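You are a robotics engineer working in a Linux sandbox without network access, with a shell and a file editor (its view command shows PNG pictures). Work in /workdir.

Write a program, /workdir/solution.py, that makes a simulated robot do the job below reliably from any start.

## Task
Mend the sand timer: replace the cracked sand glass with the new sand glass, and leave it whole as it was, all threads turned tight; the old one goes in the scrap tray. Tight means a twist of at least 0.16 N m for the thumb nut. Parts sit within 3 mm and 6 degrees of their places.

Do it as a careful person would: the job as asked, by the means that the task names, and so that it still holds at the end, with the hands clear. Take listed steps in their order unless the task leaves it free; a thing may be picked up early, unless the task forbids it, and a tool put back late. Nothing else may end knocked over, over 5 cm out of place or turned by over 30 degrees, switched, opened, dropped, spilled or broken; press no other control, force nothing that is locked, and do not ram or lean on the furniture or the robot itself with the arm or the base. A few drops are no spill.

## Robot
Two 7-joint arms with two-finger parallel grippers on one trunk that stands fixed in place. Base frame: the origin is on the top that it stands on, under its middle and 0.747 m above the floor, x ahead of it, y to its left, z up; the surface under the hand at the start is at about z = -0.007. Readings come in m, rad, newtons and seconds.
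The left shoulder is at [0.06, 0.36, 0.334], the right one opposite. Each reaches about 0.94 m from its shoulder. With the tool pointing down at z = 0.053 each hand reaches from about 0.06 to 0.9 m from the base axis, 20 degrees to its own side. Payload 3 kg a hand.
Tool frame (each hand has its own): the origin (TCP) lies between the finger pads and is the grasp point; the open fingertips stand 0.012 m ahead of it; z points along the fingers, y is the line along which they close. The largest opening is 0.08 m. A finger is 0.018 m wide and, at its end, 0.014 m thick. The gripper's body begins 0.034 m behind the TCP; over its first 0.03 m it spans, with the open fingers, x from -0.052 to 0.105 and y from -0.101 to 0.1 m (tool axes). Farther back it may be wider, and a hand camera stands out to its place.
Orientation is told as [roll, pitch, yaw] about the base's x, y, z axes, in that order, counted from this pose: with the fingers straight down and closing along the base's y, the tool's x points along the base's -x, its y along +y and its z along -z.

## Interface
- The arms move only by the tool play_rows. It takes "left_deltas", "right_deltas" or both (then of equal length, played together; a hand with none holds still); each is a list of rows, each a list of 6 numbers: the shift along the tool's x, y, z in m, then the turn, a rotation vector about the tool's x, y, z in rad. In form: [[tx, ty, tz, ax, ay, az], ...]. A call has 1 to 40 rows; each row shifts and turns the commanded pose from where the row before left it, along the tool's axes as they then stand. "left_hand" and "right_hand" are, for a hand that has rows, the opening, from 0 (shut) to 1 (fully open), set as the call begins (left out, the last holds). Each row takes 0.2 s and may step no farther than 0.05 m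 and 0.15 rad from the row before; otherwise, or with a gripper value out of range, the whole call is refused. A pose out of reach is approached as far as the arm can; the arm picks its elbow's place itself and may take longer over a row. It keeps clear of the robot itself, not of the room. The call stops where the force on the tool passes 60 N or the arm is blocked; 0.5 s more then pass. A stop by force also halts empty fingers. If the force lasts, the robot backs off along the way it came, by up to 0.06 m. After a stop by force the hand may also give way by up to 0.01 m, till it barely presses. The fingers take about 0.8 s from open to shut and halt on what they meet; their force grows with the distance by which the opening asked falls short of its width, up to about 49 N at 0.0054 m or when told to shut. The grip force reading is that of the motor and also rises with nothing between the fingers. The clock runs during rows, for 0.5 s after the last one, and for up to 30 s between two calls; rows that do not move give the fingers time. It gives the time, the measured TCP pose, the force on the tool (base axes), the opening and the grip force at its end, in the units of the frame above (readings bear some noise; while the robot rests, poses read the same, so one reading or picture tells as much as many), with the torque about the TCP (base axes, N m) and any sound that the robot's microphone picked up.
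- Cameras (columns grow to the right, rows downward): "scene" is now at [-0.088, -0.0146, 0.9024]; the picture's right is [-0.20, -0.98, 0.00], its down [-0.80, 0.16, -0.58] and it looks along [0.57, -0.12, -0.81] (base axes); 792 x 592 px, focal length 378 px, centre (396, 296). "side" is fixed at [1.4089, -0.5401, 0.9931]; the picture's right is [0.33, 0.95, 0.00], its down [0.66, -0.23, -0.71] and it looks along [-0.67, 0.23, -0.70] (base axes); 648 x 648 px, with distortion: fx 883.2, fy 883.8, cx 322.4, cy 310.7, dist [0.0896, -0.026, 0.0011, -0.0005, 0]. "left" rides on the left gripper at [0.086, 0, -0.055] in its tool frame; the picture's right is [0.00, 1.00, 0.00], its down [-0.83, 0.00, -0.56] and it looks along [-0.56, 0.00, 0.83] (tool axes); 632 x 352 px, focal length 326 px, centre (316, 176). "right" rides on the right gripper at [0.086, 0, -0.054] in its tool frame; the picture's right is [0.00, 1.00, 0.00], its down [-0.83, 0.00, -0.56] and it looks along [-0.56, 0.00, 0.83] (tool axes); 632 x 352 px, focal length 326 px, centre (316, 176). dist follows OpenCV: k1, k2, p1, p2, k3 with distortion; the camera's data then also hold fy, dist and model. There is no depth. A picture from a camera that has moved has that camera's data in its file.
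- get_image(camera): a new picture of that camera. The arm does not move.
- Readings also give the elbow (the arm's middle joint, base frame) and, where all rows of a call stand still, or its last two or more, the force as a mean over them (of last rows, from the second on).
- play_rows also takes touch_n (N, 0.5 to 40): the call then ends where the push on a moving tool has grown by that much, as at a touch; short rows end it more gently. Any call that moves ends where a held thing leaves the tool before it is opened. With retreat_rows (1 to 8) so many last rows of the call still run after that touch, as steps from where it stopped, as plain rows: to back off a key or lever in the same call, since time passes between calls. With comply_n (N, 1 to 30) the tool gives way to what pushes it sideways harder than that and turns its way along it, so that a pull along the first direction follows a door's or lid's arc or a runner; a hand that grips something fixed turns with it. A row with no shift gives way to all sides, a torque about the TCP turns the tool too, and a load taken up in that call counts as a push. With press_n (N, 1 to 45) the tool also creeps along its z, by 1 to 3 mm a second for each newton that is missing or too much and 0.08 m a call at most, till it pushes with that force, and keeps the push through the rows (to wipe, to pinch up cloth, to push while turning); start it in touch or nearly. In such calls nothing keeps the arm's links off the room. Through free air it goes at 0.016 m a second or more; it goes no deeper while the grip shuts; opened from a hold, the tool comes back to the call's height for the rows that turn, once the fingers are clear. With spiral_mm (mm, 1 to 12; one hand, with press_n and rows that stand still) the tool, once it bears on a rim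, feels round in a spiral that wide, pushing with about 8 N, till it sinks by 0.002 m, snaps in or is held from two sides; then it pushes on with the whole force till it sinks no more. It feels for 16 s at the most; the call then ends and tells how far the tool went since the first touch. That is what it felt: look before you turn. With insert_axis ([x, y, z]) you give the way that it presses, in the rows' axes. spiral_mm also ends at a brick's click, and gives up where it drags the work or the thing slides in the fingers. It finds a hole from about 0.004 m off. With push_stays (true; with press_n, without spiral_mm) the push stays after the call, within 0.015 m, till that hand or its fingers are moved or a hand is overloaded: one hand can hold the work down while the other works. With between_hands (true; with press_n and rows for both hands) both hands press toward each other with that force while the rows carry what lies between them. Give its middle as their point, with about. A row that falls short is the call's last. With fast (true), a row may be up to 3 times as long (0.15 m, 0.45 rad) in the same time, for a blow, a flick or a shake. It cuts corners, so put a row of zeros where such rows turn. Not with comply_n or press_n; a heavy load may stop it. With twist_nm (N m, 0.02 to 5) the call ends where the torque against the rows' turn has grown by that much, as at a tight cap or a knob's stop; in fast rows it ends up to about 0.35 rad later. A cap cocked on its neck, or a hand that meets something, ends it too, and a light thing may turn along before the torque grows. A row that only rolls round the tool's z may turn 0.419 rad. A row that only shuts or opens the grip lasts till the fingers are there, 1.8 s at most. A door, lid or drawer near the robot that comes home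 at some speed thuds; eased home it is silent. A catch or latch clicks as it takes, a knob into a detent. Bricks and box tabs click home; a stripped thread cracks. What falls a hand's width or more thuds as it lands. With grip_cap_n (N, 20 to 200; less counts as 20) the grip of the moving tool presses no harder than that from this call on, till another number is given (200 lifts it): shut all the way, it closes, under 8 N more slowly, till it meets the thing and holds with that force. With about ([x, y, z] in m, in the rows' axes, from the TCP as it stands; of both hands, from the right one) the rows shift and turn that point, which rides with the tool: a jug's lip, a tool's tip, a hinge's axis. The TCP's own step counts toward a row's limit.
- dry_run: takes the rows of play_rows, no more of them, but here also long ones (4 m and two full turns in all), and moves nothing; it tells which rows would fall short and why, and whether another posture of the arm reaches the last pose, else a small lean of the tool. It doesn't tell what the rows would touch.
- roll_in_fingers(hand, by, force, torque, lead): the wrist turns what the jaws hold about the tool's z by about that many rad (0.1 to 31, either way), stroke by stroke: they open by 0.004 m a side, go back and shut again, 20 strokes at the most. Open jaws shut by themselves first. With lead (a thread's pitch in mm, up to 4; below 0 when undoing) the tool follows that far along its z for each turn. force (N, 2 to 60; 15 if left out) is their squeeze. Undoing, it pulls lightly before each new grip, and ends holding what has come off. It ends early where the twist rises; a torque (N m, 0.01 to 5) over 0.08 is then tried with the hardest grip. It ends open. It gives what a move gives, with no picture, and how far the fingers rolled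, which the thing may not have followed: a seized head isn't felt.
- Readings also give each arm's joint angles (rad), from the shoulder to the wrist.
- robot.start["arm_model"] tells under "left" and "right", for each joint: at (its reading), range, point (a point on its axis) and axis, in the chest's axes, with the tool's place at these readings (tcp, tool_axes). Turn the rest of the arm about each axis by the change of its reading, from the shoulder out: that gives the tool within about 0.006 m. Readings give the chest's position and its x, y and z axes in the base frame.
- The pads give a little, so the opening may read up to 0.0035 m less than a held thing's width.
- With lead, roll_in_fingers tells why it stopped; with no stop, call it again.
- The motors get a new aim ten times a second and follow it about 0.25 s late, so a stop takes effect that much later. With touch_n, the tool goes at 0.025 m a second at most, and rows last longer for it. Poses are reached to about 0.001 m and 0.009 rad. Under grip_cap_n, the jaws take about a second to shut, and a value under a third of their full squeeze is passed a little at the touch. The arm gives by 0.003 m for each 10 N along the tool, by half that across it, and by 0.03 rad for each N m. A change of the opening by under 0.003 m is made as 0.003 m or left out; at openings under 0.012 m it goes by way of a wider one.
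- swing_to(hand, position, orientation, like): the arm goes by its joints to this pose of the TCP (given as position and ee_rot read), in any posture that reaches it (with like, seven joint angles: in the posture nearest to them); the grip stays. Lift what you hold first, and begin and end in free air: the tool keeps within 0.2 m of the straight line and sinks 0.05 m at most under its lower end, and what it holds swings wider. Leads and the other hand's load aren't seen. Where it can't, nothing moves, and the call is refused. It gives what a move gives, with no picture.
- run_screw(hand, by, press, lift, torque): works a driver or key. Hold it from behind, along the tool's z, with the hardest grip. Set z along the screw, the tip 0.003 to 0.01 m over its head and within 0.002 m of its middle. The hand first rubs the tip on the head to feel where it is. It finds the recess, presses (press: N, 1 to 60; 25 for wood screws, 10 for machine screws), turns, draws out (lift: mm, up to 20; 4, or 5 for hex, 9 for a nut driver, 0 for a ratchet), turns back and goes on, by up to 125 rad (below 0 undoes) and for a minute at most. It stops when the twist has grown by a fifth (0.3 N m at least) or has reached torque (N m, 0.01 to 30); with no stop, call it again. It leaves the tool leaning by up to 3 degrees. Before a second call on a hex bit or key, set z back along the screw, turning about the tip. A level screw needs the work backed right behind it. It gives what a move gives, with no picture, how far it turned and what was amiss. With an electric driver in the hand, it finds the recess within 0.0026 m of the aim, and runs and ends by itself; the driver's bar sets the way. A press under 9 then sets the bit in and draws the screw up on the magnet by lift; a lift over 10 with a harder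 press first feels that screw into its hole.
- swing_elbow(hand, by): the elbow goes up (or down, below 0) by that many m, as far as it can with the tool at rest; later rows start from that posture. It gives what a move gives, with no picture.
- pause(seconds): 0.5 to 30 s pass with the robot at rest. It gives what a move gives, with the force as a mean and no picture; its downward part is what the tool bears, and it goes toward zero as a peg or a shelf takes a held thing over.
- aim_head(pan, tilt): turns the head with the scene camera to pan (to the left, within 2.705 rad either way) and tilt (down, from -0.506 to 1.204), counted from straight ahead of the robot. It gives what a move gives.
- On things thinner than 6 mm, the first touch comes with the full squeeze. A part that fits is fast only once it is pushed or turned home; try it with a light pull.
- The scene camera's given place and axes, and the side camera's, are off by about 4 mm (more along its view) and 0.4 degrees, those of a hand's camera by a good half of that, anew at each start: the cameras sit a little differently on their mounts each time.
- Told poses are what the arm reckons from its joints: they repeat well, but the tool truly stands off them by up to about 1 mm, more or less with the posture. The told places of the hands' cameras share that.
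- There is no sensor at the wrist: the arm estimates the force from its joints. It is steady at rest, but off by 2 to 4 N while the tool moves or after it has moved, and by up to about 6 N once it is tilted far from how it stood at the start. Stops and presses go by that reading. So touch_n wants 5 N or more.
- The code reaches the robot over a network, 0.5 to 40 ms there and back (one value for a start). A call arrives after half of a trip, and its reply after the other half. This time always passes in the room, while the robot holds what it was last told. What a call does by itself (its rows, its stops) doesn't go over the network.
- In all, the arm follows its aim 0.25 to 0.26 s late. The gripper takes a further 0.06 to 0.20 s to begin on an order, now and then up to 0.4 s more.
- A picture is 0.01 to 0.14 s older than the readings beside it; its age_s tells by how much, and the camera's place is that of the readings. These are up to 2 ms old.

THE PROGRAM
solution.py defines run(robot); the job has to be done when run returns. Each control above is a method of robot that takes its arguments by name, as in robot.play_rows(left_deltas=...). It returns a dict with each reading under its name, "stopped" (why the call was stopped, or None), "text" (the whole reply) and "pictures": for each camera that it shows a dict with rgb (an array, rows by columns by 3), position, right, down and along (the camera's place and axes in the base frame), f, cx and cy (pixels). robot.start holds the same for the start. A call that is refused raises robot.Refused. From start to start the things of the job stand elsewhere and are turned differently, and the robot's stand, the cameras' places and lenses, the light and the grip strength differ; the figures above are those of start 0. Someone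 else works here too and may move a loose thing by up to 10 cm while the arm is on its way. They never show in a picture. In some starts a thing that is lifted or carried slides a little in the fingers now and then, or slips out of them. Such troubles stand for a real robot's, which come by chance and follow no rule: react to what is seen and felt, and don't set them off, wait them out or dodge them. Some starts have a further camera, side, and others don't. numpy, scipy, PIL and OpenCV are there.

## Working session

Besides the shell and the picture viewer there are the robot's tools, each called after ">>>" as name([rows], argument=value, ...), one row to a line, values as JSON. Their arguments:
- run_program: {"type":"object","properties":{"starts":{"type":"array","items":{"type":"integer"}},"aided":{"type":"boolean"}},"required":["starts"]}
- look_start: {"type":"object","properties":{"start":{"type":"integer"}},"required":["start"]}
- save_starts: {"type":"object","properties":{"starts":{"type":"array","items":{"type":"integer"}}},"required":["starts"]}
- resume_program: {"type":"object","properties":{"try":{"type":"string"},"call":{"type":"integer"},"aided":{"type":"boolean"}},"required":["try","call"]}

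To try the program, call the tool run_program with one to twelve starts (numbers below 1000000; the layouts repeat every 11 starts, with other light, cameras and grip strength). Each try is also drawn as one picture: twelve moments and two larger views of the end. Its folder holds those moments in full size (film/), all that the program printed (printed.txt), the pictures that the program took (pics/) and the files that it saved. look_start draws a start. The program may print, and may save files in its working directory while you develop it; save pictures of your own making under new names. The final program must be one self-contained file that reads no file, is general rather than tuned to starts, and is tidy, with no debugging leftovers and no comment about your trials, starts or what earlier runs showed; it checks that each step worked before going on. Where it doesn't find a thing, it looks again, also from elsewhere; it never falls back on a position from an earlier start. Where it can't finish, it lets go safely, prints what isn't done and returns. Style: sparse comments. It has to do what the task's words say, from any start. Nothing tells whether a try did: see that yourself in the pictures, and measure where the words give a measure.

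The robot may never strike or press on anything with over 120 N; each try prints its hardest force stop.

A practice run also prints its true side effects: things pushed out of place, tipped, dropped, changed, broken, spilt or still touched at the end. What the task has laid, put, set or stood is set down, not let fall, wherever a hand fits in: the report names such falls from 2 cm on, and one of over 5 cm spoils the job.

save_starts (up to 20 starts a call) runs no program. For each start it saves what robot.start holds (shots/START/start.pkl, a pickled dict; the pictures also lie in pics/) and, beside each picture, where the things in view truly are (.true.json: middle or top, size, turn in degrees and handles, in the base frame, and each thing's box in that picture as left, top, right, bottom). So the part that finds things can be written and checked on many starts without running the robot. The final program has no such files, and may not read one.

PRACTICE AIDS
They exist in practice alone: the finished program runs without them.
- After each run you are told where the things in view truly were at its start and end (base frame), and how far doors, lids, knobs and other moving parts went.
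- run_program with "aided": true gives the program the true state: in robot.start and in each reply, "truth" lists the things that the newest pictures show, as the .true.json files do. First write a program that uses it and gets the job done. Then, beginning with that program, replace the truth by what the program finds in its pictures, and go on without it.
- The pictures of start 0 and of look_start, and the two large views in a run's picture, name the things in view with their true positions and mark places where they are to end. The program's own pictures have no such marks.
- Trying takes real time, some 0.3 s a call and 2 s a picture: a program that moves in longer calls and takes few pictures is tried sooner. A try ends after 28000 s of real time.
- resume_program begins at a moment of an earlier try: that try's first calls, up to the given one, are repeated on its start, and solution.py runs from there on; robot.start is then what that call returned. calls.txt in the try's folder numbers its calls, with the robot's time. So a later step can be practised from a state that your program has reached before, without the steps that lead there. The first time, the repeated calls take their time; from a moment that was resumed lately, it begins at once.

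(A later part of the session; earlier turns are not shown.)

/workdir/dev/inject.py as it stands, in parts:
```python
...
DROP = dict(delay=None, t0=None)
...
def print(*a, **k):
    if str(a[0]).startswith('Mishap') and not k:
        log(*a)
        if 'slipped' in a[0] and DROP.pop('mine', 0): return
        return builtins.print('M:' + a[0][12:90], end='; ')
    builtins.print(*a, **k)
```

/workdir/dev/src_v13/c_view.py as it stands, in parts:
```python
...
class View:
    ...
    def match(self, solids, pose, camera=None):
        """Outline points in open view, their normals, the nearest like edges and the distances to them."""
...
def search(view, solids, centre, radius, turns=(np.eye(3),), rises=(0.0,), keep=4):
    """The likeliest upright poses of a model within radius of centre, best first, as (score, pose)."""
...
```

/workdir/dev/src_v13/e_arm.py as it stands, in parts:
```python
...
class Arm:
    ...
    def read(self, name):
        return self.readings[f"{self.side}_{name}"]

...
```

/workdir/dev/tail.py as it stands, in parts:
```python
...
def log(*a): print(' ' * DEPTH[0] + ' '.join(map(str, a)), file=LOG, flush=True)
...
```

View /workdir/runs/075_start137/film.png

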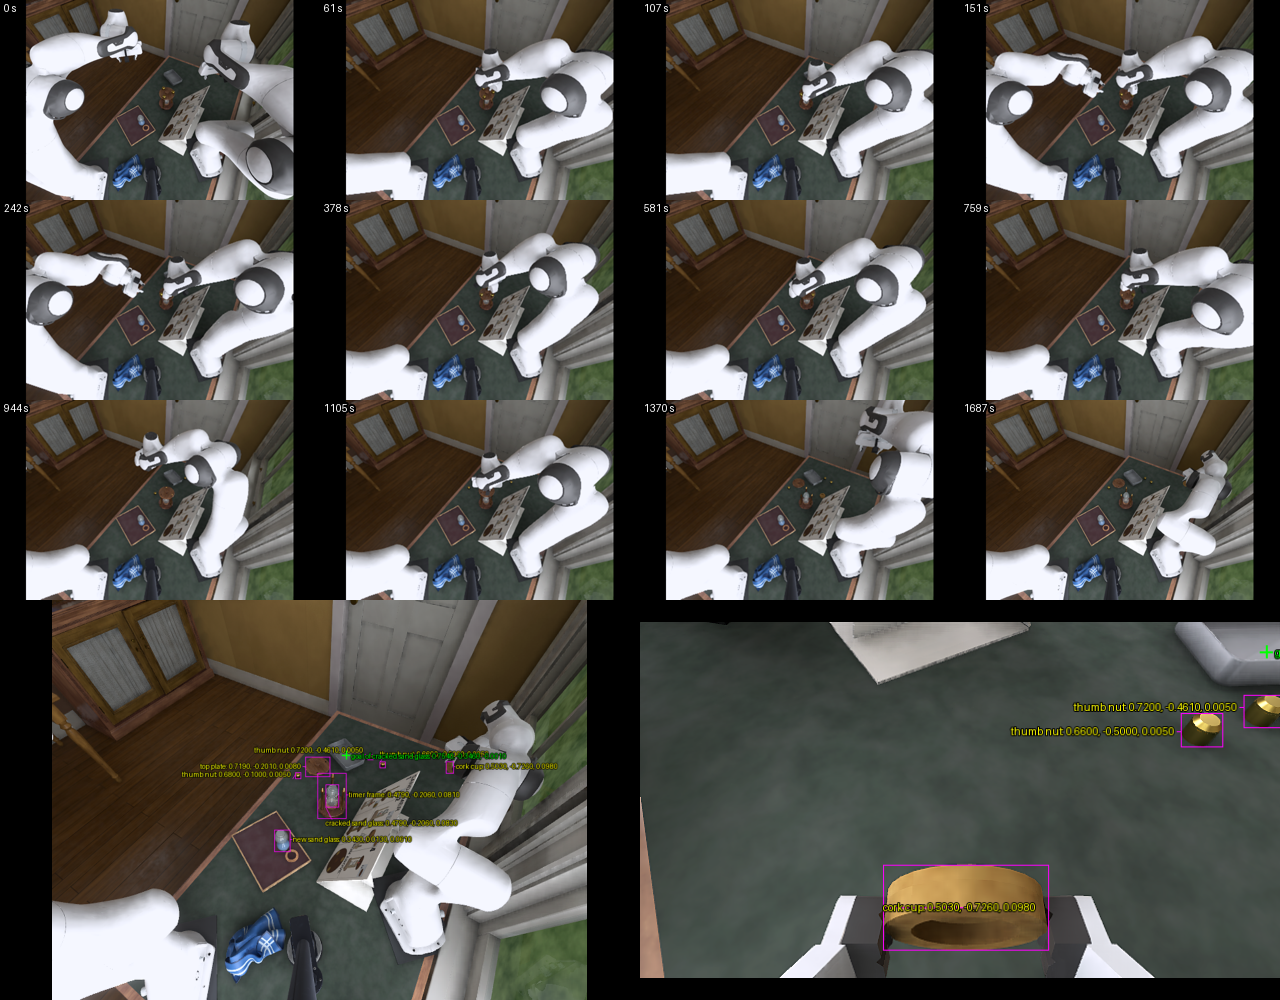

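```bash
cd /workdir && cat v/slips.py; cat > v/drops.py <<'EOF'
import sys,re,glob,numpy as np
rows=[]
for f in sorted(sum((glob.glob(f'/workdir/runs/{r}_*/log.txt') for r in sys.argv[1:]),[])):
    L=[l for l in open(f).read().split('\n') if not l.strip().startswith('~')]
    inj=None
    for i,l in enumerate(L):
        real='left the tool' in l
        if 'INJECTED DROP' in l or real:
            j=i if real else i+1
            m=re.search(r'> p \[(\S+)\]',L[j]); p=np.array(eval(m[1]))
            tm=[re.search(r'timer\[(\S+?)\]',x) for x in L[max(0,i-60):i]]; tm=[t for t in tm if t]
            if not tm: continue
            t=np.array(eval(tm[-1][1]))
            h=next((x for x in L[i:i+80] if 'HUNT' in x),'')
            ctx=next((x.strip() for x in L[i::-1] if re.match(r'\s*> (park|fit|scrap|start_nut|take|lay_down|pick_up)',x)),'')
            if real and any('INJECTED' in x for x in L[i-4:i]): continue
            print(f.split('/')[-2],'REAL' if real else 'inj ',ctx[2:28].ljust(26),'r%3d z%3d'%(np.hypot(*(p-t)[:2]),p[2]),'->',' '.join(h.split()[-4:-1]))
EOF
python v/drops.py 055 075 070 052 | grep nut | sort -k2,2 -k7,7 | cut -c1-110
```

```text
import re,glob,sys
for f in sorted(glob.glob('/workdir/runs/*/log.txt')):
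    L=[l for l in open(f) if not l.strip().startswith('~')]
    for i,l in enumerate(L):
        if 'left the tool' in l:
            g=[j for j in range(i) if '= grasp' in L[j] or '> pick_up' in L[j]]
            if not g: continue
            j=g[-1]; name=re.sub(r' ->.*| \(.*','',L[j].strip())
            ts=[(k,re.search(r' t(\d+) ',L[k])) for k in range(j,i+1)]; ts=[(k,int(m.group(1))) for k,m in ts if m]
            P=lambda s:[float(x) for x in re.search(r'> p \[([^]]*)\]',s).group(1).split(',')]
            try: p0,p1=P(L[ts[0][0]]),P(l)
            except Exception: continue
            h=[x.strip() for x in L[i:i+140] if 'HUNT 1' in x or '= locate' in x][:1]
            print(f.split('/')[-2],name[2:28],'dt',ts[-1][1]-ts[0][1],'dxy %d z %d'%(((p0[0]-p1[0])**2+(p0[1]-p1[1])**2)**.5,p1[2]),'z0 %d'%p0[2],re.sub(r'.*-> ','',h[0])[:60] if h else '')
052_start59 REAL take first thumb nut       r 44 z197 -> t0/0 r43 z175
052_start66 REAL park third thumb nut       r 44 z258 -> t0/0 r44 z177
070_start105 REAL take first thumb nut       r 43 z208 -> 
070_start105 REAL take first thumb nut       r 45 z190 -> 
052_start62 REAL park third thumb nut       r161 z193 -> t91/90 r238 z20
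055_start79 REAL park first thumb nut       r190 z 57 -> t0/0 r193 z10
052_start57 REAL park first thumb nut       r236 z131 -> t0/0 r223 z10
052_start55 REAL take third thumb nut       r324 z 52 -> t0/0 r323 z10
075_start137 REAL park second thumb nut      r179 z165 -> t0/0 r148 z9
055_start89 REAL park second thumb nut      r197 z162 -> t104/0 r177 z10
075_start136 REAL park second thumb nut      r226 z 64 -> t0/0 r352 z10
052_start65 REAL park second thumb nut      r377 z 28 -> t0/0 r376 z10
055_start83 REAL lay_down third thumb nut   r155 z143 -> t90/90 r165 z11
075_start137 REAL lay_down second thumb nut  r248 z 59 -> t0/0 r220 z9
052_start60 REAL start_nut first thumb nut  r263 z123 -> t179/180 r243 z10
055_start83 REAL pick_up third thumb nut (r r120 z102 -> t90/90 r114 z11
075_start136 REAL start_nut second thumb nut r129 z214 -> t0/0 r153 z10
055_start79 inj  park first thumb nut       r 45 z225 -> t0/0 r45 z176
055_start79 inj  park third thumb nut       r 43 z225 -> t0/0 r45 z176
055_start80 inj  park first thumb nut       r 43 z227 -> t0/0 r45 z176
055_start82 inj  park first thumb nut       r 45 z213 -> t0/0 r45 z176
055_start87 inj  park first thumb nut       r 44 z224 -> t178/180 r24 z170
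055_start88 inj  park first thumb nut       r 44 z210 -> t0/0 r45 z177
055_start88 inj  park third thumb nut       r 45 z269 -> t0/0 r44 z177
055_start89 inj  park third thumb nut       r 27 z227 -> t0/0 r30 z170
075_start127 inj  park third thumb nut       r 45 z220 -> t0/0 r44 z176
075_start133 inj  park first thumb nut       r 44 z227 -> t0/0 r44 z176
075_start135 inj  park third thumb nut       r 44 z226 -> t0/0 r45 z177
075_start136 inj  park first thumb nut       r 79 z227 -> t0/0 r79 z10
055_start83 inj  park third thumb nut       r111 z218 -> t0/0 r112 z10
055_start89 inj  park first thumb nut       r115 z223 -> t1/0 r113 z10
075_start135 inj  park first thumb nut       r122 z221 -> t0/0 r122 z10
055_start81 inj  park third thumb nut       r123 z221 -> t1/0 r122 z9
055_start82 inj  park third thumb nut       r124 z217 -> t178/180 r231 z9
075_start136 inj  park third thumb nut       r139 z205 -> t132/131 r141 z13
075_start137 inj  park third thumb nut       r142 z201 -> t0/0 r138 z9
055_start85 inj  park third thumb nut       r155 z183 -> t4/0 r150 z9
075_start131 inj  park first thumb nut       r168 z174 -> t87/90 r264 z16
075_start126 inj  park first thumb nut       r180 z169 -> t0/0 r182 z10
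075_start128 inj  park first thumb nut       r208 z147 -> t0/0 r209 z17
075_start133 inj  park third thumb nut       r225 z 59 -> t0/0 r225 z10
075_start134 inj  park third thumb nut       r235 z146 -> t0/0 r236 z10
055_start86 inj  park first thumb nut       r237 z123 -> t0/0 r239 z10
075_start134 inj  take third thumb nut       r237 z 46 -> t0/0 r238 z10
055_start78 inj  park third thumb nut       r289 z102 -> t0/0 r291 z11
075_start131 inj  park third thumb nut       r318 z 78 -> t1/0 r318 z10
075_start132 inj  take third thumb nut       r348 z 53 -> t0/0 r347 z10
055_start78 inj  park second thumb nut      r 44 z226 -> t0/0 r45 z177
055_start80 inj  park second thumb nut      r 45 z226 -> t1/180 r891 z-730
055_start82 inj  park second thumb nut      r 66 z224 -> t178/180 r72 z9
075_start127 inj  park second thumb nut      r 45 z221 -> t0/0 r44 z176
075_start128 inj  park second thumb nut      r 61 z225 -> t82/90 r494 z-728
075_start129 inj  park second thumb nut      r 24 z219 -> t82/0 r690 z-729
075_start130 inj  park second thumb nut      r 44 z220 -> t0/0 r45 z176
055_start84 inj  park second thumb nut      r111 z221 -> t86/90 r98 z11
075_start136 inj  park second thumb nut      r144 z191 -> t0/0 r146 z10
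075_start135 inj  park second thumb nut      r215 z148 -> t0/0 r215 z10
055_start83 inj  start_nut third thumb nut  r116 z214 -> t0/0 r116 z10
075_start136 inj  start_nut third thumb nut  r164 z180 -> t0/0 r164 z10
055_start88 inj  start_nut first thumb nut  r223 z155 -> t1/0 r223 z10
055_start82 inj  start_nut third thumb nut  r227 z 56 -> t179/180 r215 z9
055_start82 inj  start_nut first thumb nut  r368 z 56 -> t0/0 r370 z9
075_start131 inj  start_nut first thumb nut  r424 z 64 -> t2/0 r424 z10
055_start81 inj  start_nut third thumb nut  r434 z 58 -> t0/0 r432 z9
055_start83 inj  start_nut second thumb nut r124 z213 -> t1/0 r123 z10
075_start136 inj  start_nut second thumb nut r244 z111 -> t0/0 r243 z10
075_start133 inj  start_nut second thumb nut r417 z128 -> t0/0 r425 z10
```

```bash
cd /workdir && cat v/pic.py | head -30; tail -60 runs/075_start126/log.txt | grep -v '^ *~' | cut -c1-200 | head -50; grep -n "HUNT\|> turn_over\|= turn_over\|= pick_up\|= roll_out\|> reach_in\|= reach_in" runs/075_start127/log.txt | cut -c1-160
```

```text
import json,glob
def pic(run,n):
    P=[p for p in json.load(open(f'/workdir/runs/{run}/pics.json')) if p['name']=='get_image']
    F=sorted((f for f in glob.glob(f'/workdir/runs/{run}/pics/*.png') if not f.split('/')[-1].startswith('000_')),key=lambda f:int(f.split('/')[-1].split('_')[0]))
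    F=F[len(F)-len(P):]
    i=min(range(len(P)),key=lambda i:abs(P[i]['n']-n)); return F[i],P[i]
if __name__=='__main__':
    import sys; from mont import mont
    ns=list(map(int,sys.argv[3:])); mont([pic(sys.argv[1],n)[0] for n in ns],int(sys.argv[2]),'/tmp/m.png',1,[str(pic(sys.argv[1],n)[1]['n']) for n in ns])
    . 743 swing_to left [0.82,0.65,0.20,1.07,-0.10,1.77,0.07]
    . 744 t1164 l 2 [-0.4,0.0,1.2] -0.00 > p [446.4,-175.7,334.5] [0.1,19.9,-53.4] F [-1.8,-0.5,0.3] Tz0.04 H [2.2,-1.4,-1.4] q [0.82,0.65,0.20] o40.0 g0
    . 745 get_image left timer[469,-207,81]y143 new s[343,13,61]y110 cork [471,-308,1]y-105 top p[701,-180,8]y-172 thumb[721,-519,5]y-60 thumb[660,-500,5]y168 thumb[720,-460,5]y-39 crack[470,-206,83]y
    = recognise view745 timer 0.14 -> True s0.59 [469.5,-206.1,-5.4]y-7.3
   . 746 t1174 l 11 [-29.7,-19.7,0.5] -1.27 > p [468.9,-205.9,328.2] [-0.2,0.2,20.9] F [0.4,1.9,-0.8] Tz0.14 H [2.0,-0.9,-1.6] q [0.93,0.48,0.03] o40.0 g0
   . 747 t1175 l 4 [-0.1,-0.1,88.1] 0.00 > p [469.4,-206.1,238.9] [-0.2,0.2,20.8] F [1.2,0.1,0.8] Tz0.12 H [2.0,-0.9,-1.6] q [0.92,0.55,0.03] o40.0 g0
   . 748 get_image left timer[469,-207,81]y143 new s[343,13,61]y110 cork [471,-308,1]y-105 top p[701,-180,8]y-172 thumb[721,-519,5]y-60 thumb[660,-500,5]y168 thumb[720,-460,5]y-39 crack[470,-206,83]y1
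   . 749 t1177 l 7 [0.0,0.0,0.0] 2.09 > p [469.2,-206.0,239.0] [0.2,0.1,-99.1] F [-0.2,0.4,0.6] Tz0.20 H [2.1,-0.9,-1.6] q [0.65,0.58,0.37] o40.0 g0
   . 750 get_image left timer[469,-207,81]y143 new s[343,13,61]y110 cork [471,-308,1]y-105 top p[701,-180,8]y-172 thumb[721,-519,5]y-60 thumb[660,-500,5]y168 thumb[720,-460,5]y-39 crack[470,-206,83]y1
   . 751 t1179 l 7 [0.0,0.0,0.0] 2.09 > p [469.7,-206.1,239.3] [-0.2,0.0,140.6] F [0.1,-0.6,0.5] Tz0.11 H [2.1,-0.8,-1.6] q [0.41,0.66,0.69] o40.0 g0
   . 752 get_image left timer[469,-207,81]y143 new s[343,13,61]y110 cork [471,-308,1]y-105 top p[701,-180,8]y-172 thumb[721,-519,5]y-60 thumb[660,-500,5]y168 thumb[720,-460,5]y-39 crack[470,-206,83]y1
  . 753 t1183 l 2 [0.0,0.0,-2.8] 0.00 > p [469.8,-205.9,241.9] [-0.2,0.1,140.7] F [-0.7,-0.3,0.0] Tz0.05 H [2.1,-0.9,-1.7] q [0.41,0.66,0.69] o40.0 g0
  . 754 swing_to left [0.73,0.56,0.27,1.52,-0.16,1.08,-2.79]
  . 755 swing_to left [0.97,0.55,-0.03,1.53,0.02,1.07,-2.89]
  . 756 t1192 l 31 [615.4,-137.1,-177.6] -4.32 > p [515.9,609.5,419.1] [-0.2,-0.1,28.8] F [0.1,-1.2,-0.9] Tz0.12 H [2.1,-0.1,-1.4] q [0.42,-0.21,-0.85] o40.0 g0
  . 757 swing_to left [-0.01,-0.15,-0.47,2.00,-0.07,1.28,0.05]
  . 758 swing_to left [-0.42,-0.13,-0.07,2.00,-0.01,1.28,0.01]
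 = pick_up cup (right left) -> False 
 > roll_out cup (right left)
 = roll_out cup (right left) -> False 
. 759 t1204 l 1 [0.2,0.2,0.0] 0.00 > p [516.1,609.4,420.1] [-0.2,-0.2,28.7] F [1.1,-0.8,0.7] Tz0.07 H [2.1,1.6,0.3] q [-0.42,-0.13,-0.08] o40.0 g0
. 760 t1206 l 7 [0.0,0.0,0.0] 0.00 > p [516.1,609.4,420.1] [-0.2,-0.2,28.7] F [1.1,-0.9,0.6] Tz0.07 H [2.1,1.4,0.4] q [-0.42,-0.13,-0.08] o40.0 g0
> leave
= scrapped -> False 
Traceback (most recent call last):
  File "solution.py", line 2057, in run
    main(job)
  File "solution.py", line 2065, in main
    try: job.mend()
  File "solution.py", line 1936, in mend
    self.persist(self.carry, part, self.park, frame)
  File "solution.py", line 1888, in persist
    return step(*args)
  File "solution.py", line 2143, in carry
    try: return _carry(job, part, put, to)
  File "solution.py", line 1900, in carry
    self.recover(part)
  File "solution.py", line 2016, in g
    try: r = f(self, *a, **k)
  File "solution.py", line 1866, in recover
    raise Stuck(f"the {part.name} can't be reached as it lies")
<run_path>.Stuck: the cup can't be reached as it lies

mounts [-0.2,-0.4,2.4][-0.03,-0.17,-0.15] [2.0,2.2,-3.5][-0.11,0.09,0.06] real 1965.6372599601746
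907:  HUNT 2 secon s0.95 e0.6 t0/0 r44 z176 16s
926:  HUNT 1 secon s0.88 e0.4 t0/0 r44 z176 9s
1304:  HUNT 2 third s0.97 e0.7 t0/0 r44 z176 29s
1323:  HUNT 1 third s0.85 e0.9 t0/0 r44 z176 3s
1476:  HUNT 3 top p s0.71 e0.9 t179/180 r87 z27 213s
1501:  HUNT 1 top p s0.76 e0.9 t179/180 r87 z27 15s
1505: > turn_over top plate (right left)
1507:  > reach_in [495.9,-125.7,48.8]y115.2t40.1 0.08
1520:  = reach_in [495.9,-125.7,48.8]y115.2t40.1 0.08 -> ([46.6,21.9,61.2] True) 
1541: = turn_over top plate (right left) -> True 
1570:  HUNT 3 top p s0.71 e0.8 t179/180 r90 z27 161s
1595:  HUNT 1 top p s0.74 e0.7 t179/180 r90 z27 14s
1599: > turn_over top plate (right left)
1601:  > reach_in [480.6,-133.6,48.6]y115.2t40.1 0.08
1614:  = reach_in [480.6,-133.6,48.6]y115.2t40.1 0.08 -> ([58.3,27.4,76.5] True) 
1635: = turn_over top plate (right left) -> True 
1659:  HUNT 3 top p s0.71 e1.2 t179/180 r95 z27 220s
1684:  HUNT 1 top p s0.76 e0.7 t179/180 r95 z27 15s
1688: > turn_over top plate (left right)
1721:  > reach_in [468.7,-150.5,48.6]y100.8t40.1 0.08
1733:  = reach_in [468.7,-150.5,48.6]y100.8t40.1 0.08 -> ([50.6,9.7,61.2] True) 
1754: = turn_over top plate (left right) -> True 
1777:  HUNT 3 top p s0.71 e1.7 t164/164 r100 z15 194s
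1801:  HUNT 1 top p s0.75 e1.2 t164/164 r100 z15 7s
1805: > turn_over top plate (left right)
1812:  > reach_in [435.6,-165.5,36.2]y86.4t40.1 0.08
1824:  = reach_in [435.6,-165.5,36.2]y86.4t40.1 0.08 -> ([51.4,-3.2,61.2] True) 
1845: = turn_over top plate (left right) -> True 
1871:  HUNT 3 top p s0.66 e1.1 t167/167 r107 z15 197s
1898:  HUNT 1 top p s0.73 e0.6 t167/167 r107 z15 18s
1902: > turn_over top plate (right left)
1910: = turn_over top plate (right left) -> False 
1912: = pick_up top plate (right left) -> False 
1914:  > reach_in [374.3,-150.0,54.2]y105.1t5.7 0
1926:  = reach_in [374.3,-150.0,54.2]y105.1t5.7 0 -> ([-7.1,-7.1,99.5] True) 
1932: = roll_out top plate (right left) -> True 
1958:  HUNT 3 top p s0.67 e0.9 t167/167 r107 z15 199s
1985:  HUNT 1 top p s0.73 e0.4 t167/167 r107 z15 9s
1989: > turn_over top plate (right left)
1995: = turn_over top plate (right left) -> False 
1997: = pick_up top plate (right left) -> False 
1999:  > reach_in [374.4,-149.9,54.1]y105.1t5.7 0
2012:  = reach_in [374.4,-149.9,54.1]y105.1t5.7 0 -> ([-7.1,-7.1,99.5] True) 
2018: = roll_out top plate (right left) -> True 
2041:  HUNT 3 top p s0.70 e0.9 t167/167 r107 z15 133s
2070:  HUNT 1 top p s0.75 e0.6 t167/167 r107 z15 10s
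2074: > turn_over top plate (left right)
2080: = turn_over top plate (left right) -> False 
2082: = pick_up top plate (left right) -> False 
2084:  > reach_in [375.3,-150.2,54.4]y-150.1t5.7 0
2097:  = reach_in [375.3,-150.2,54.4]y-150.1t5.7 0 -> ([0.0,-10.0,99.5] True) 
2103: = roll_out top plate (left right) -> True 
2123:  HUNT 3 top p s0.74 e0.8 t167/167 r107 z15 181s
2147:  HUNT 1 top p s0.75 e0.6 t167/167 r107 z15 7s
2151: > turn_over top plate (right left)
2158: = turn_over top plate (right left) -> False 
2160: = pick_up top plate (right left) -> False 
2162:  > reach_in [374.8,-149.4,53.5]y105.1t5.7 0
2173:  = reach_in [374.8,-149.4,53.5]y105.1t5.7 0 -> ([-7.1,-7.1,99.5] True) 
2179: = roll_out top plate (right left) -> True 
2202:  HUNT 3 top p s0.69 e1.1 t167/167 r107 z15 87s
2231:  HUNT 1 top p s0.75 e0.4 t167/167 r107 z15 6s
2235: > turn_over top plate (right left)
2241: = turn_over top plate (right left) -> False 
2243: = pick_up top plate (right left) -> False 
2245:  > reach_in [374.4,-149.9,54.0]y105.1t5.7 0
2257:  = reach_in [374.4,-149.9,54.0]y105.1t5.7 0 -> ([-7.1,-7.1,99.5] True) 
2263: = roll_out top plate (right left) -> True 
```

```bash
cd /workdir && sed -n 246,282p src/h_fallen.py
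```

```text
    def turn_over(self, part, arms):
        """Tip the overturned plate on edge, grip its rim, and let it down on its other face; false if there is no way to."""
        foot = np.r_[part.pose.p[:2], max(part.pose.apply(part.skin)[:, 2].min() - 0.003, self.bench.z)]

        def options():
            penalty, rising = self.awkwardness(part, True), part.pose.R[:, 2] * FLAT
            ways = [([Pose(foot, R) @ hand for hand in self.tipping(part, side)[0]], side) for side in (1, -1) for R in yaws(TURN)]
            return [(sum(penalty(hand, Arm.SPAN, Arm.SPAN) for hand in up) - 300 * (up[0].p - foot) @ rising, up[0], up, side)
                    for up, side in ways
                    if abs(self.arm.twist(up[0])) < Arm.TWIST and (up[0].p - foot) @ rising > -0.003 and self.arm.reaches(up[-1])]

        choice = part is self.plate and part.pose.tilt > 2 and self.feasible(arms, options)
        if not choice:
            return False
        arm, (_, _, up, side) = self.arm, choice
        down = self.tipping(part, -side)[1]
        spot = self.free_place(part, self.obstacles(part), [down[0], down[-1]])
        if not spot:
            return False
        self.missed.append(up[0])
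        if self.reach_in(up[0], Arm.SPAN)[1]:
            for hand in up[1:]:
                arm.move(hand, 0.006)
            if 0.006 < arm.shut() < 0.014:
                arm.load, arm.held = part, Pose(UP * (part.radius - up[-1].p[2] + foot[2]), turn_x(-side * math.pi / 2))
                self.travel((spot @ down[0]).nudged([0, 0, 0.04, 0, 0, 0]))
                arm.lower(spot @ down[0])
                part.pose, arm.load = spot, None
                arm.jaws(Arm.SPAN)
                for hand in down[1:]:
                    arm.move(spot @ hand, 0.006)
        arm.jaws(Arm.SPAN)
        self.draw_out(arm.aim.R[:, 2] * 0.06)
        return True

    def lay_down(self, part):
        """Set a part down in a roomy place: upright if the hold on it allows, else lying ready for a hold that does."""
```

```bash
cd /workdir && python v/slips.py | cut -c1-150; python v/drops.py 055 075 070 052 | grep -v nut | sort -k2,2 -k4,5 -k3,3 | cut -c1-110
```

```text
014_start0 grasp thumb nut 1 dt 5 dxy 132 z 171 z0 184 
024_start12 grasp thumb nut 1 dt 7 dxy 133 z 193 z0 188 
024_start21 grasp new glass dt 1 dxy 0 z 145 z0 143 
024_start3 grasp cracked glass dt 2 dxy 0 z 307 z0 168 
024_start5 grasp top plate dt 2 dxy 121 z 211 z0 194 
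025_start12 grasp thumb nut 3 dt 4 dxy 115 z 172 z0 189 
025_start12 grasp new glass dt 2 dxy 0 z 226 z0 147 
025_start2 grasp thumb nut 1 dt 2 dxy 0 z 211 z0 186 
025_start20 grasp thumb nut 1 dt 3 dxy 0 z 207 z0 182 
026_start20 grasp thumb nut 1 dt 3 dxy 0 z 201 z0 170 
042_start7 pick_up new glass dt 19 dxy 110 z 72 z0 153 
044_start22 grasp first thumb nut dt 2 dxy 0 z 122 z0 32 HUNT 1 first s0.94 e0.7 t0/0 r223 z10 2s
044_start29 grasp cracked glass dt 24 dxy 348 z 117 z0 167 
044_start32 grasp third thumb nut dt 143 dxy 319 z 182 z0 34 
046_start44 grasp top plate dt 0 dxy 0 z 40 z0 40 HUNT 1 top p s0.81 e0.9 t0/0 r238 z13 8s
046_start44 grasp top plate dt 2 dxy 0 z 146 z0 40 HUNT 1 top p s0.82 e0.8 t0/0 r241 z13 3s
046_start44 grasp third thumb nut dt 0 dxy 0 z 29 z0 29 HUNT 1 third s1.00 e0.3 t0/0 r236 z10 1s
046_start51 grasp top plate dt 0 dxy 0 z 193 z0 193 HUNT 1 top p s0.71 e1.0 t0/0 r0 z164 15s
046_start52 grasp second thumb nut dt 7 dxy 112 z 167 z0 179 HUNT 1 secon s1.00 e1.5 t0/0 r157 z10 2s
048_start33 grasp top plate dt 1 dxy 0 z 61 z0 41 HUNT 1 top p s0.79 e2.0 t0/0 r237 z12 3s
048_start34 grasp first thumb nut dt 4 dxy 101 z 143 z0 38 HUNT 1 first s0.91 e0.6 t89/90 r315 z15 2s
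048_start41 grasp cracked glass dt 0 dxy 0 z 162 z0 162 HUNT 1 crack s0.48 e0.6 t89/90 r198 z23 6s
048_start43 grasp second thumb nut dt 8 dxy 153 z 200 z0 182 HUNT 1 secon s0.88 e1.1 t0/0 r78 z10 4s
052_start55 grasp third thumb nut dt 1 dxy 0 z 52 z0 32 HUNT 1 third s0.87 e0.4 t0/0 r323 z10 3s
052_start57 grasp first thumb nut dt 14 dxy 203 z 131 z0 185 HUNT 1 first s0.88 e0.3 t0/0 r223 z10 2s
052_start57 grasp top plate dt 0 dxy 0 z 194 z0 194 HUNT 1 top p s0.74 e1.7 t0/0 r1 z163 4s
052_start59 grasp first thumb nut dt 2 dxy 0 z 197 z0 188 HUNT 1 first s0.88 e1.5 t0/0 r43 z175 2s
052_start59 grasp new glass dt 3 dxy 0 z 285 z0 148 HUNT 1 new g s0.61 e1.8 t0/0 r179 z65 6s
052_start60 grasp first thumb nut dt 4 dxy 80 z 123 z0 36 HUNT 1 first s1.09 e1.5 t179/180 r243 z10 3s
052_start62 grasp third thumb nut dt 6 dxy 142 z 193 z0 185 HUNT 1 third s0.90 e0.8 t89/90 r238 z20 3s
052_start65 grasp second thumb nut dt 11 dxy 416 z 28 z0 183 HUNT 1 secon s0.95 e0.4 t0/0 r376 z10 2s
052_start65 grasp top plate dt 2 dxy 0 z 130 z0 41 HUNT 1 top p s0.80 e0.7 t0/0 r361 z13 4s
052_start65 grasp top plate dt 0 dxy 0 z 41 z0 41 HUNT 1 top p s0.80 e0.7 t0/0 r360 z13 6s
052_start66 grasp third thumb nut dt 4 dxy 0 z 258 z0 182 HUNT 1 third s0.85 e0.3 t0/0 r44 z177 3s
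053_start74 pick_up second thumb nut dt 19 dxy 369 z 51 z0 420 HUNT 1 secon s0.80 e0.7 t90/90 r154 z11 15s
053_start74 pick_up second thumb nut dt 19 dxy 369 z 51 z0 419 HUNT 1 secon s1.02 e2.0 t179/180 r163 z9 13s
053_start74 pick_up second thumb nut dt 15 dxy 26 z 51 z0 124 HUNT 1 secon s1.02 e1.6 t179/180 r184 z9 10s
055_start79 grasp first thumb nut dt 9 dxy 149 z 57 z0 185 HUNT 1 first s0.97 e0.4 t0/0 r193 z10 2s
055_start79 grasp top plate dt 1 dxy 0 z 214 z0 194 HUNT 1 top p s0.74 e1.5 t0/0 r0 z163 14s
055_start79 grasp top plate dt 0 dxy 0 z 194 z0 194 HUNT 1 top p s0.75 e1.4 t0/0 r0 z163 12s
055_start83 pick_up third thumb nut dt 23 dxy 41 z 102 z0 198 HUNT 1 third s0.67 e1.6 t90/90 r114 z11 2s
055_start83 pick_up third thumb nut dt 81 dxy 125 z 143 z0 210 HUNT 1 third s0.78 e1.2 t90/90 r165 z11 10s
055_start89 grasp second thumb nut dt 8 dxy 208 z 162 z0 188 HUNT 1 secon s0.88 e1.3 t0/0 r177 z10 3s
070_start104 grasp cracked glass dt 0 dxy 0 z 166 z0 166 [471.1,-203.5,142.1]y180.0t179.9
070_start105 grasp first thumb nut dt 2 dxy 1 z 190 z0 180 [467.8,-66.1,158.2]y0.0t0.8
070_start105 grasp first thumb nut dt 2 dxy 0 z 208 z0 180 [468.5,-66.7,158.3]y0.0t0.8
075_start135 pick_up cup dt 26 dxy 80 z 81 z0 153 HUNT 1 cup s1.13 e0.4 t0/0 r437 z6 11s
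075_start136 grasp second thumb nut dt 4 dxy 79 z 64 z0 38 HUNT 1 secon s0.96 e0.6 t0/0 r352 z10 10s
075_start136 grasp second thumb nut dt 4 dxy 125 z 214 z0 38 HUNT 1 secon s0.91 e0.7 t0/0 r153 z10 3s
075_start137 grasp second thumb nut dt 7 dxy 214 z 165 z0 185 HUNT 1 secon s0.90 e1.9 t0/0 r148 z9 2s
075_start137 pick_up second thumb nut dt 19 dxy 127 z 59 z0 145 HUNT 1 secon s0.91 e2.2 t0/0 r220 z9 3s
075_start137 pick_up cup dt 82 dxy 128 z 169 z0 225 HUNT 1 cup s1.12 e1.7 t179/180 r258 z5 11s
070_start104 REAL take cracked glass         r  1 z166 -> 
075_start137 REAL lay_down cup               r266 z169 -> t179/180 r258 z5
075_start135 REAL lay_down cup               r423 z 81 -> t1/0 r437 z6
052_start59 REAL fit new glass              r180 z285 -> t0/0 r179 z65
052_start65 REAL fit top plate              r359 z130 -> t0/0 r361 z13
052_start57 REAL take top plate             r  1 z194 -> t0/0 r1 z163
052_start65 REAL take top plate             r362 z 41 -> t0/0 r360 z13
055_start79 REAL take top plate             r  0 z194 -> t0/0 r0 z163
055_start79 REAL take top plate             r  0 z214 -> t0/0 r0 z163
055_start79 inj  scrap cracked glass        r  0 z187 -> t179/0 r0 z88
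055_start81 inj  scrap cracked glass        r 58 z329 -> t90/90 r287 z23
055_start82 inj  scrap cracked glass        r180 z273 -> t179/0 r181 z57
055_start83 inj  scrap cracked glass        r  0 z324 -> t86/90 r230 z23
055_start84 inj  scrap cracked glass        r 45 z325 -> t164/90 r871 z-716
055_start88 inj  scrap cracked glass        r  1 z184 -> t179/0 r0 z88
075_start130 inj  scrap cracked glass        r101 z321 -> t89/90 r137 z23
075_start131 inj  scrap cracked glass        r  0 z185 -> t179/0 r0 z88
075_start132 inj  scrap cracked glass        r 45 z324 -> t88/90 r160 z24
075_start134 inj  scrap cracked glass        r  1 z271 -> t179/0 r0 z88
075_start135 inj  scrap cracked glass        r137 z310 -> t179/0 r137 z58
075_start136 inj  scrap cracked glass        r165 z294 -> t179/0 r167 z58
075_start133 inj  take cracked glass         r  0 z179 -> t179/0 r1 z88
055_start79 inj  fit cup                    r 79 z222 -> t0/0 r98 z5
075_start131 inj  fit cup                    r 81 z222 -> t179/-1 r507 z6
075_start133 inj  fit cup                    r 23 z224 -> t0/0 r143 z5
055_start82 inj  fit cup                    r115 z222 -> t2/0 r110 z5
075_start134 inj  fit cup                    r147 z205 -> t0/0 r88 z5
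075_start136 inj  fit cup                    r168 z191 -> t1/0 r169 z6
075_start132 inj  fit cup                    r245 z122 -> t0/0 r244 z6
055_start82 inj  park cup                   r 44 z221 -> t36/84 r329 z23
055_start85 inj  park cup                   r  0 z217 -> t176/0 r522 z-734
055_start88 inj  park cup                   r 65 z220 -> t178/-1 r568 z7
075_start126 inj  park cup                   r  0 z191 -> t1/0 r101 z6
075_start130 inj  park cup                   r  0 z217 -> t0/0 r0 z144
075_start131 inj  park cup                   r  0 z221 -> t0/0 r0 z145
075_start135 inj  park cup                   r 53 z222 -> t178/180 r152 z6
075_start136 inj  park cup                   r  0 z194 -> t0/0 r0 z145
075_start137 inj  park cup                   r  0 z222 -> t179/180 r171 z5
055_start83 inj  take cup                   r  0 z189 -> t0/0 r0 z144
075_start132 inj  take cup                   r  0 z179 -> t0/0 r0 z145
055_start81 inj  park cup                   r105 z224 -> t11/13 r101 z10
075_start134 inj  park cup                   r184 z174 -> t1/0 r187 z15
055_start88 inj  take cup                   r209 z 51 -> t2/0 r210 z6
055_start84 inj  park cup                   r234 z134 -> t5/6 r233 z15
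075_start133 inj  park cup                   r243 z128 -> t0/0 r244 z5
055_start79 inj  park cup                   r277 z118 -> t0/0 r275 z5
055_start81 inj  take cup                   r382 z 57 -> t1/0 r381 z5
055_start79 inj  fit new glass              r  0 z325 -> t0/0 r1 z88
055_start81 inj  fit new glass              r  1 z330 -> t0/0 r1 z87
055_start82 inj  fit new glass              r252 z165 -> t0/0 r251 z65
055_start83 inj  fit new glass              r300 z162 -> t0/0 r300 z66
075_start131 inj  fit new glass              r137 z310 -> t88/90 r148 z24
075_start133 inj  fit new glass              r171 z289 -> t0/0 r172 z66
075_start134 inj  fit new glass              r  0 z326 -> t0/0 r0 z88
075_start135 inj  fit new glass              r  0 z327 -> t12/26 r14941 z-60687
075_start136 inj  fit new glass              r181 z166 -> t0/0 r181 z66
055_start88 inj  take new glass             r317 z162 -> t0/0 r316 z65
075_start132 inj  take new glass             r313 z163 -> t0/0 r313 z66
055_start79 inj  fit top plate              r209 z 64 -> t0/0 r209 z13
055_start81 inj  fit top plate              r173 z118 -> t0/0 r173 z12
055_start82 inj  fit top plate              r180 z211 -> t0/0 r180 z12
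055_start83 inj  fit top plate              r181 z109 -> t0/0 r180 z13
055_start88 inj  fit top plate              r190 z202 -> t0/0 r191 z13
075_start131 inj  fit top plate              r387 z 61 -> t0/0 r387 z13
075_start132 inj  fit top plate              r161 z223 -> t0/0 r161 z13
075_start133 inj  fit top plate              r548 z 64 -> t0/0 r547 z13
075_start134 inj  fit top plate              r230 z 63 -> t0/0 r230 z13
075_start136 inj  fit top plate              r  0 z235 -> t0/0 r11 z183
055_start78 inj  park top plate             r 73 z234 -> t179/180 r225 z14
055_start81 inj  park top plate             r  0 z216 -> t0/0 r0 z162
055_start82 inj  park top plate             r  0 z230 -> t0/0 r0 z163
055_start83 inj  park top plate             r116 z227 -> t0/0 r121 z13
055_start84 inj  park top plate             r  1 z215 -> t0/0 r0 z163
055_start85 inj  park top plate             r230 z167 -> t14/14 r273 z30
055_start86 inj  park top plate             r 56 z226 -> t162/162 r116 z15
055_start88 inj  park top plate             r190 z201 -> t0/0 r189 z13
075_start126 inj  park top plate             r  0 z231 -> t0/0 r0 z164
075_start127 inj  park top plate             r 56 z229 -> t179/180 r87 z27
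075_start130 inj  park top plate             r112 z226 -> t0/1 r113 z43
075_start131 inj  park top plate             r  0 z213 -> t0/0 r1 z163
075_start132 inj  park top plate             r  1 z229 -> t0/0 r0 z164
075_start134 inj  park top plate             r  0 z232 -> t0/0 r1 z163
075_start135 inj  park top plate             r  1 z214 -> t0/0 r0 z164
075_start136 inj  park top plate             r181 z211 -> t14/14 r175 z27
075_start137 inj  park top plate             r240 z166 -> t0/0 r240 z12
055_start89 inj  take top plate             r  0 z215 -> t0/0 r1 z163
075_start133 inj  take top plate             r  1 z205 -> t0/0 r1 z163
```

```bash
cd /workdir && ls runs/075_start126/*.pkl; grep -n "get_image" runs/075_start126/log.txt | tail -14 | cut -c1-40; ls dev/*.py | tr '\n' ' '; cd v && python pic.py 075_start126 2 $(grep "get_image right" ../runs/075_start126/log.txt | tail -4 | awk '{print $2}')
```

```text
runs/075_start126/case0285.pkl
runs/075_start126/case0299.pkl
runs/075_start126/case0331.pkl
runs/075_start126/case0343.pkl
runs/075_start126/case0654.pkl
runs/075_start126/case0666.pkl
runs/075_start126/case0722.pkl
runs/075_start126/case0738.pkl
1570: . 697 get_image right timer[469,-2
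1575: . 700 get_image right timer[469,-2
1616:   . 716 get_image right timer[469,
1619:   . 718 get_image right timer[469,
1622:   . 720 get_image right timer[469,
1625:   . 722 get_image right timer[469,
1636:   . 727 get_image right timer[469,
1644:   . 732 get_image right timer[469,
1649:   . 735 get_image right timer[469,
1654:   . 738 get_image right timer[469,
1676:    . 745 get_image left timer[469,
1682:   . 748 get_image left timer[469,-
1685:   . 750 get_image left timer[469,-
1688:   . 752 get_image left timer[469,-
dev/cal1.py dev/cal2.py dev/cal3.py dev/cal4.py dev/cases.py dev/cl.py dev/ds.py dev/e1.py dev/e10.py dev/e2.py dev/e3.py dev/e4.py dev/e5.py dev/e6.py dev/e7.py dev/e8.py dev/e9.py dev/ed.py dev/g_nuts_single.py dev/hv.py dev/ik.py dev/inject.py dev/lib0.py dev/lib1.py dev/m_clh.py dev/m_cling.py dev/m_cling2.py dev/m_cling3.py dev/m_data.py dev/m_full.py dev/m_glass.py dev/m_knob.py dev/m_prof.py dev/m_resume.py dev/m_tight1.py dev/m_truthfall.py dev/mkresume.py dev/ov.py dev/peek.py dev/rv.py dev/solution_056.py dev/solution_v13.py dev/solution_v7.py dev/surv.py dev/surv3.py dev/t_block.py dev/t_board.py dev/t_follow.py dev/t_hold.py dev/t_hunt.py dev/t_hunt2.py dev/t_lay.py dev/t_map.py dev/t_mc.py dev/t_park.py dev/t_pin.py dev/t_ring.py dev/t_roll.py dev/t_room.py dev/t_shift.py dev/t_show.py dev/t_surv.py dev/t_tall.py dev/t_tall2.py dev/t_tall3.py dev/t_tray.py dev/tail.py dev/vis.py dev/x_head.py dev/x_wander.py 
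```

View /tmp/m.png

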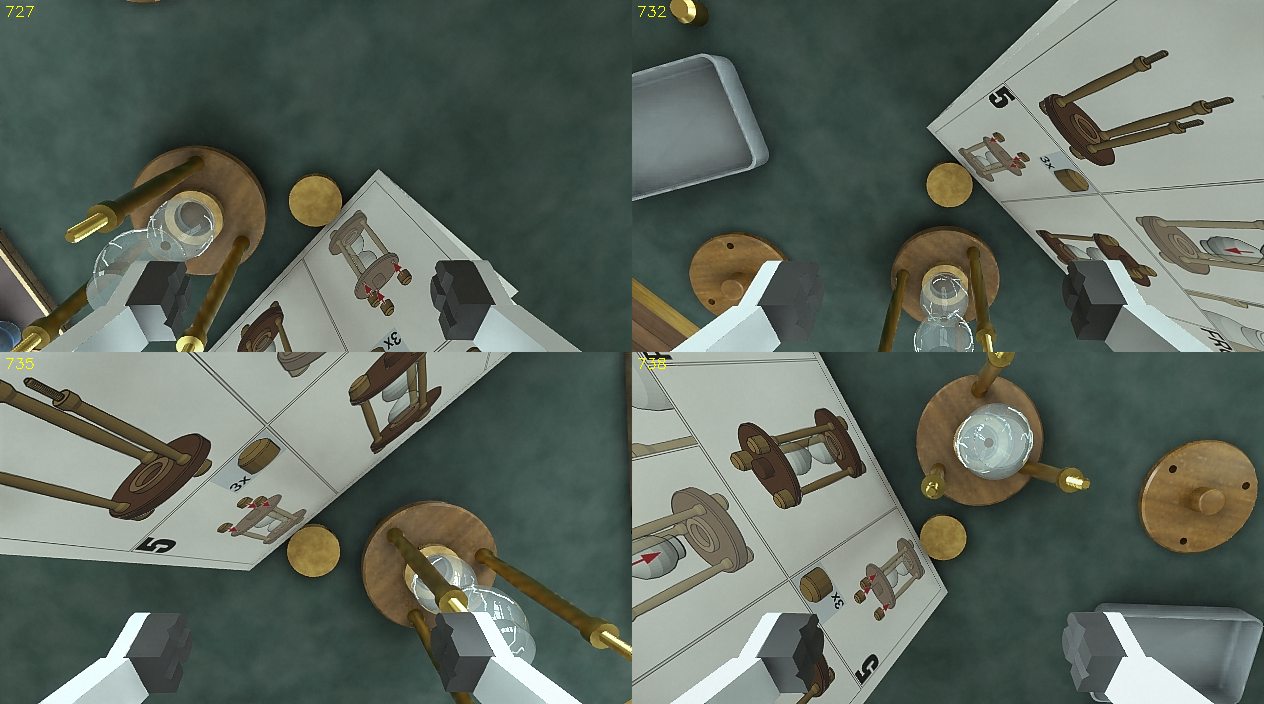

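```bash
cd /workdir && diff -r src dev/src_v13; cat dev/t_lay.py | head -60; cat dev/t_park.py | head -50
```

```text
diff -r src/g_nuts.py dev/src_v13/g_nuts.py
177,179c177,178
<                 stopped = arm.shift(UP * 0.01, 4)
<                 if not stopped:
<                     arm.roll(angle, by, rate=0.12)
---
>                 arm.shift(UP * 0.01, 4)
>                 arm.roll(angle, by, rate=0.12)
exec(open('/workdir/dev/t_mc.py').read().split("def best")[0])
def one(n):
    job=scene(n); im,P,px=topview(job,(0.1,0.95,-0.8,0.75))
    outl(im,job.bench.room[job.bench.index(P)].T>0.005,(0,255,0)); outl(im,job.bench.heights[job.bench.index(P)].T>0.02,(0,0,255))
    parts=job.nuts+[job.plate,job.cup]; parkall(job,parts)
    for k,p in enumerate(parts):
        cv2.circle(im,px(p.pose.p),int(p.radius*PX),(0,255,255),1); cv2.putText(im,str(k+1),px(p.pose.p),0,0.4,(255,255,255))
    for a in job.arms:
        for r in (0.29,0.76): cv2.circle(im,px(a.shoulder),int(r*PX),(255,128,0) if a is job.arm else (128,128,128),1)
    cv2.circle(im,px(job.frame.pose.p),int(.058*PX),(255,0,255),1); cv2.circle(im,px(job.new.pose.p),int(.024*PX),(255,0,255),1)
    cv2.putText(im,str(n),(5,20),0,0.7,(255,255,255),2); return im
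if __name__=='__main__':
    from multiprocessing import Pool
    with Pool(2) as P: ims=P.map(one,list(map(int,sys.argv[1:])))
    if len(ims)%2: ims.append(ims[0]*0)
    cv2.imwrite('/tmp/m.png',np.vstack([np.hstack(ims[i:i+2]) for i in range(0,len(ims),2)]))
exec(open('/workdir/dev/surv.py').read())
import time
PX=300
ims=[];S=range(11)
for n in S:
    job=quick(n); im,P,px=topview(job); b=job.bench
    i,j=np.moveaxis(np.rint((P[...,:2]-b.CORNER)/b.CELL).astype(int),-1,0)
    outl(im,b.room[i,j]>0.015,(0,255,255)); outl(im,b.heights[i,j]>0.04,(255,0,255))
    for a in job.arms: a.calibrated=True
    job.retire=lambda a:None
    job.use(job.frame,job.tray); t0=time.time(); r=[job.arm.side]; job.home=job.frame.pose
    w,h,o,sl,tm=job.stance(job.nuts[0]); r+=[w.side,'%.2f %.2f'%(w.reach(tm.p),h.reach(tm.p)),'%.2f'%wrap(tm.yaw+sl-h.bearing(tm.p))]; job.use(job.nuts[0],job.frame)
    for part in job.nuts+[job.plate,job.cup]:
        job.fitted.pop(part)
        def put(part,place,h):
            part.pose=upright(place); r.append('%.2f'%job.arm.reach(place)); cv2.circle(im,px(place),int(part.radius*PX),(255,255,255),-1)
            cv2.line(im,px(upright(place,h).apply(np.array([0,.1,0]))),px(upright(place,h).apply(np.array([0,-.1,0]))),(255,255,0),1)
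        job.put=put
        try: job.park(part)
        except Trouble as e: r.append("X")
    print(n,job.arm.side,r,'%.1fs'%(time.time()-t0))
    ims.append(im)
mont(ims,4,'/tmp/m.png',1,list(map(str,S)))
```

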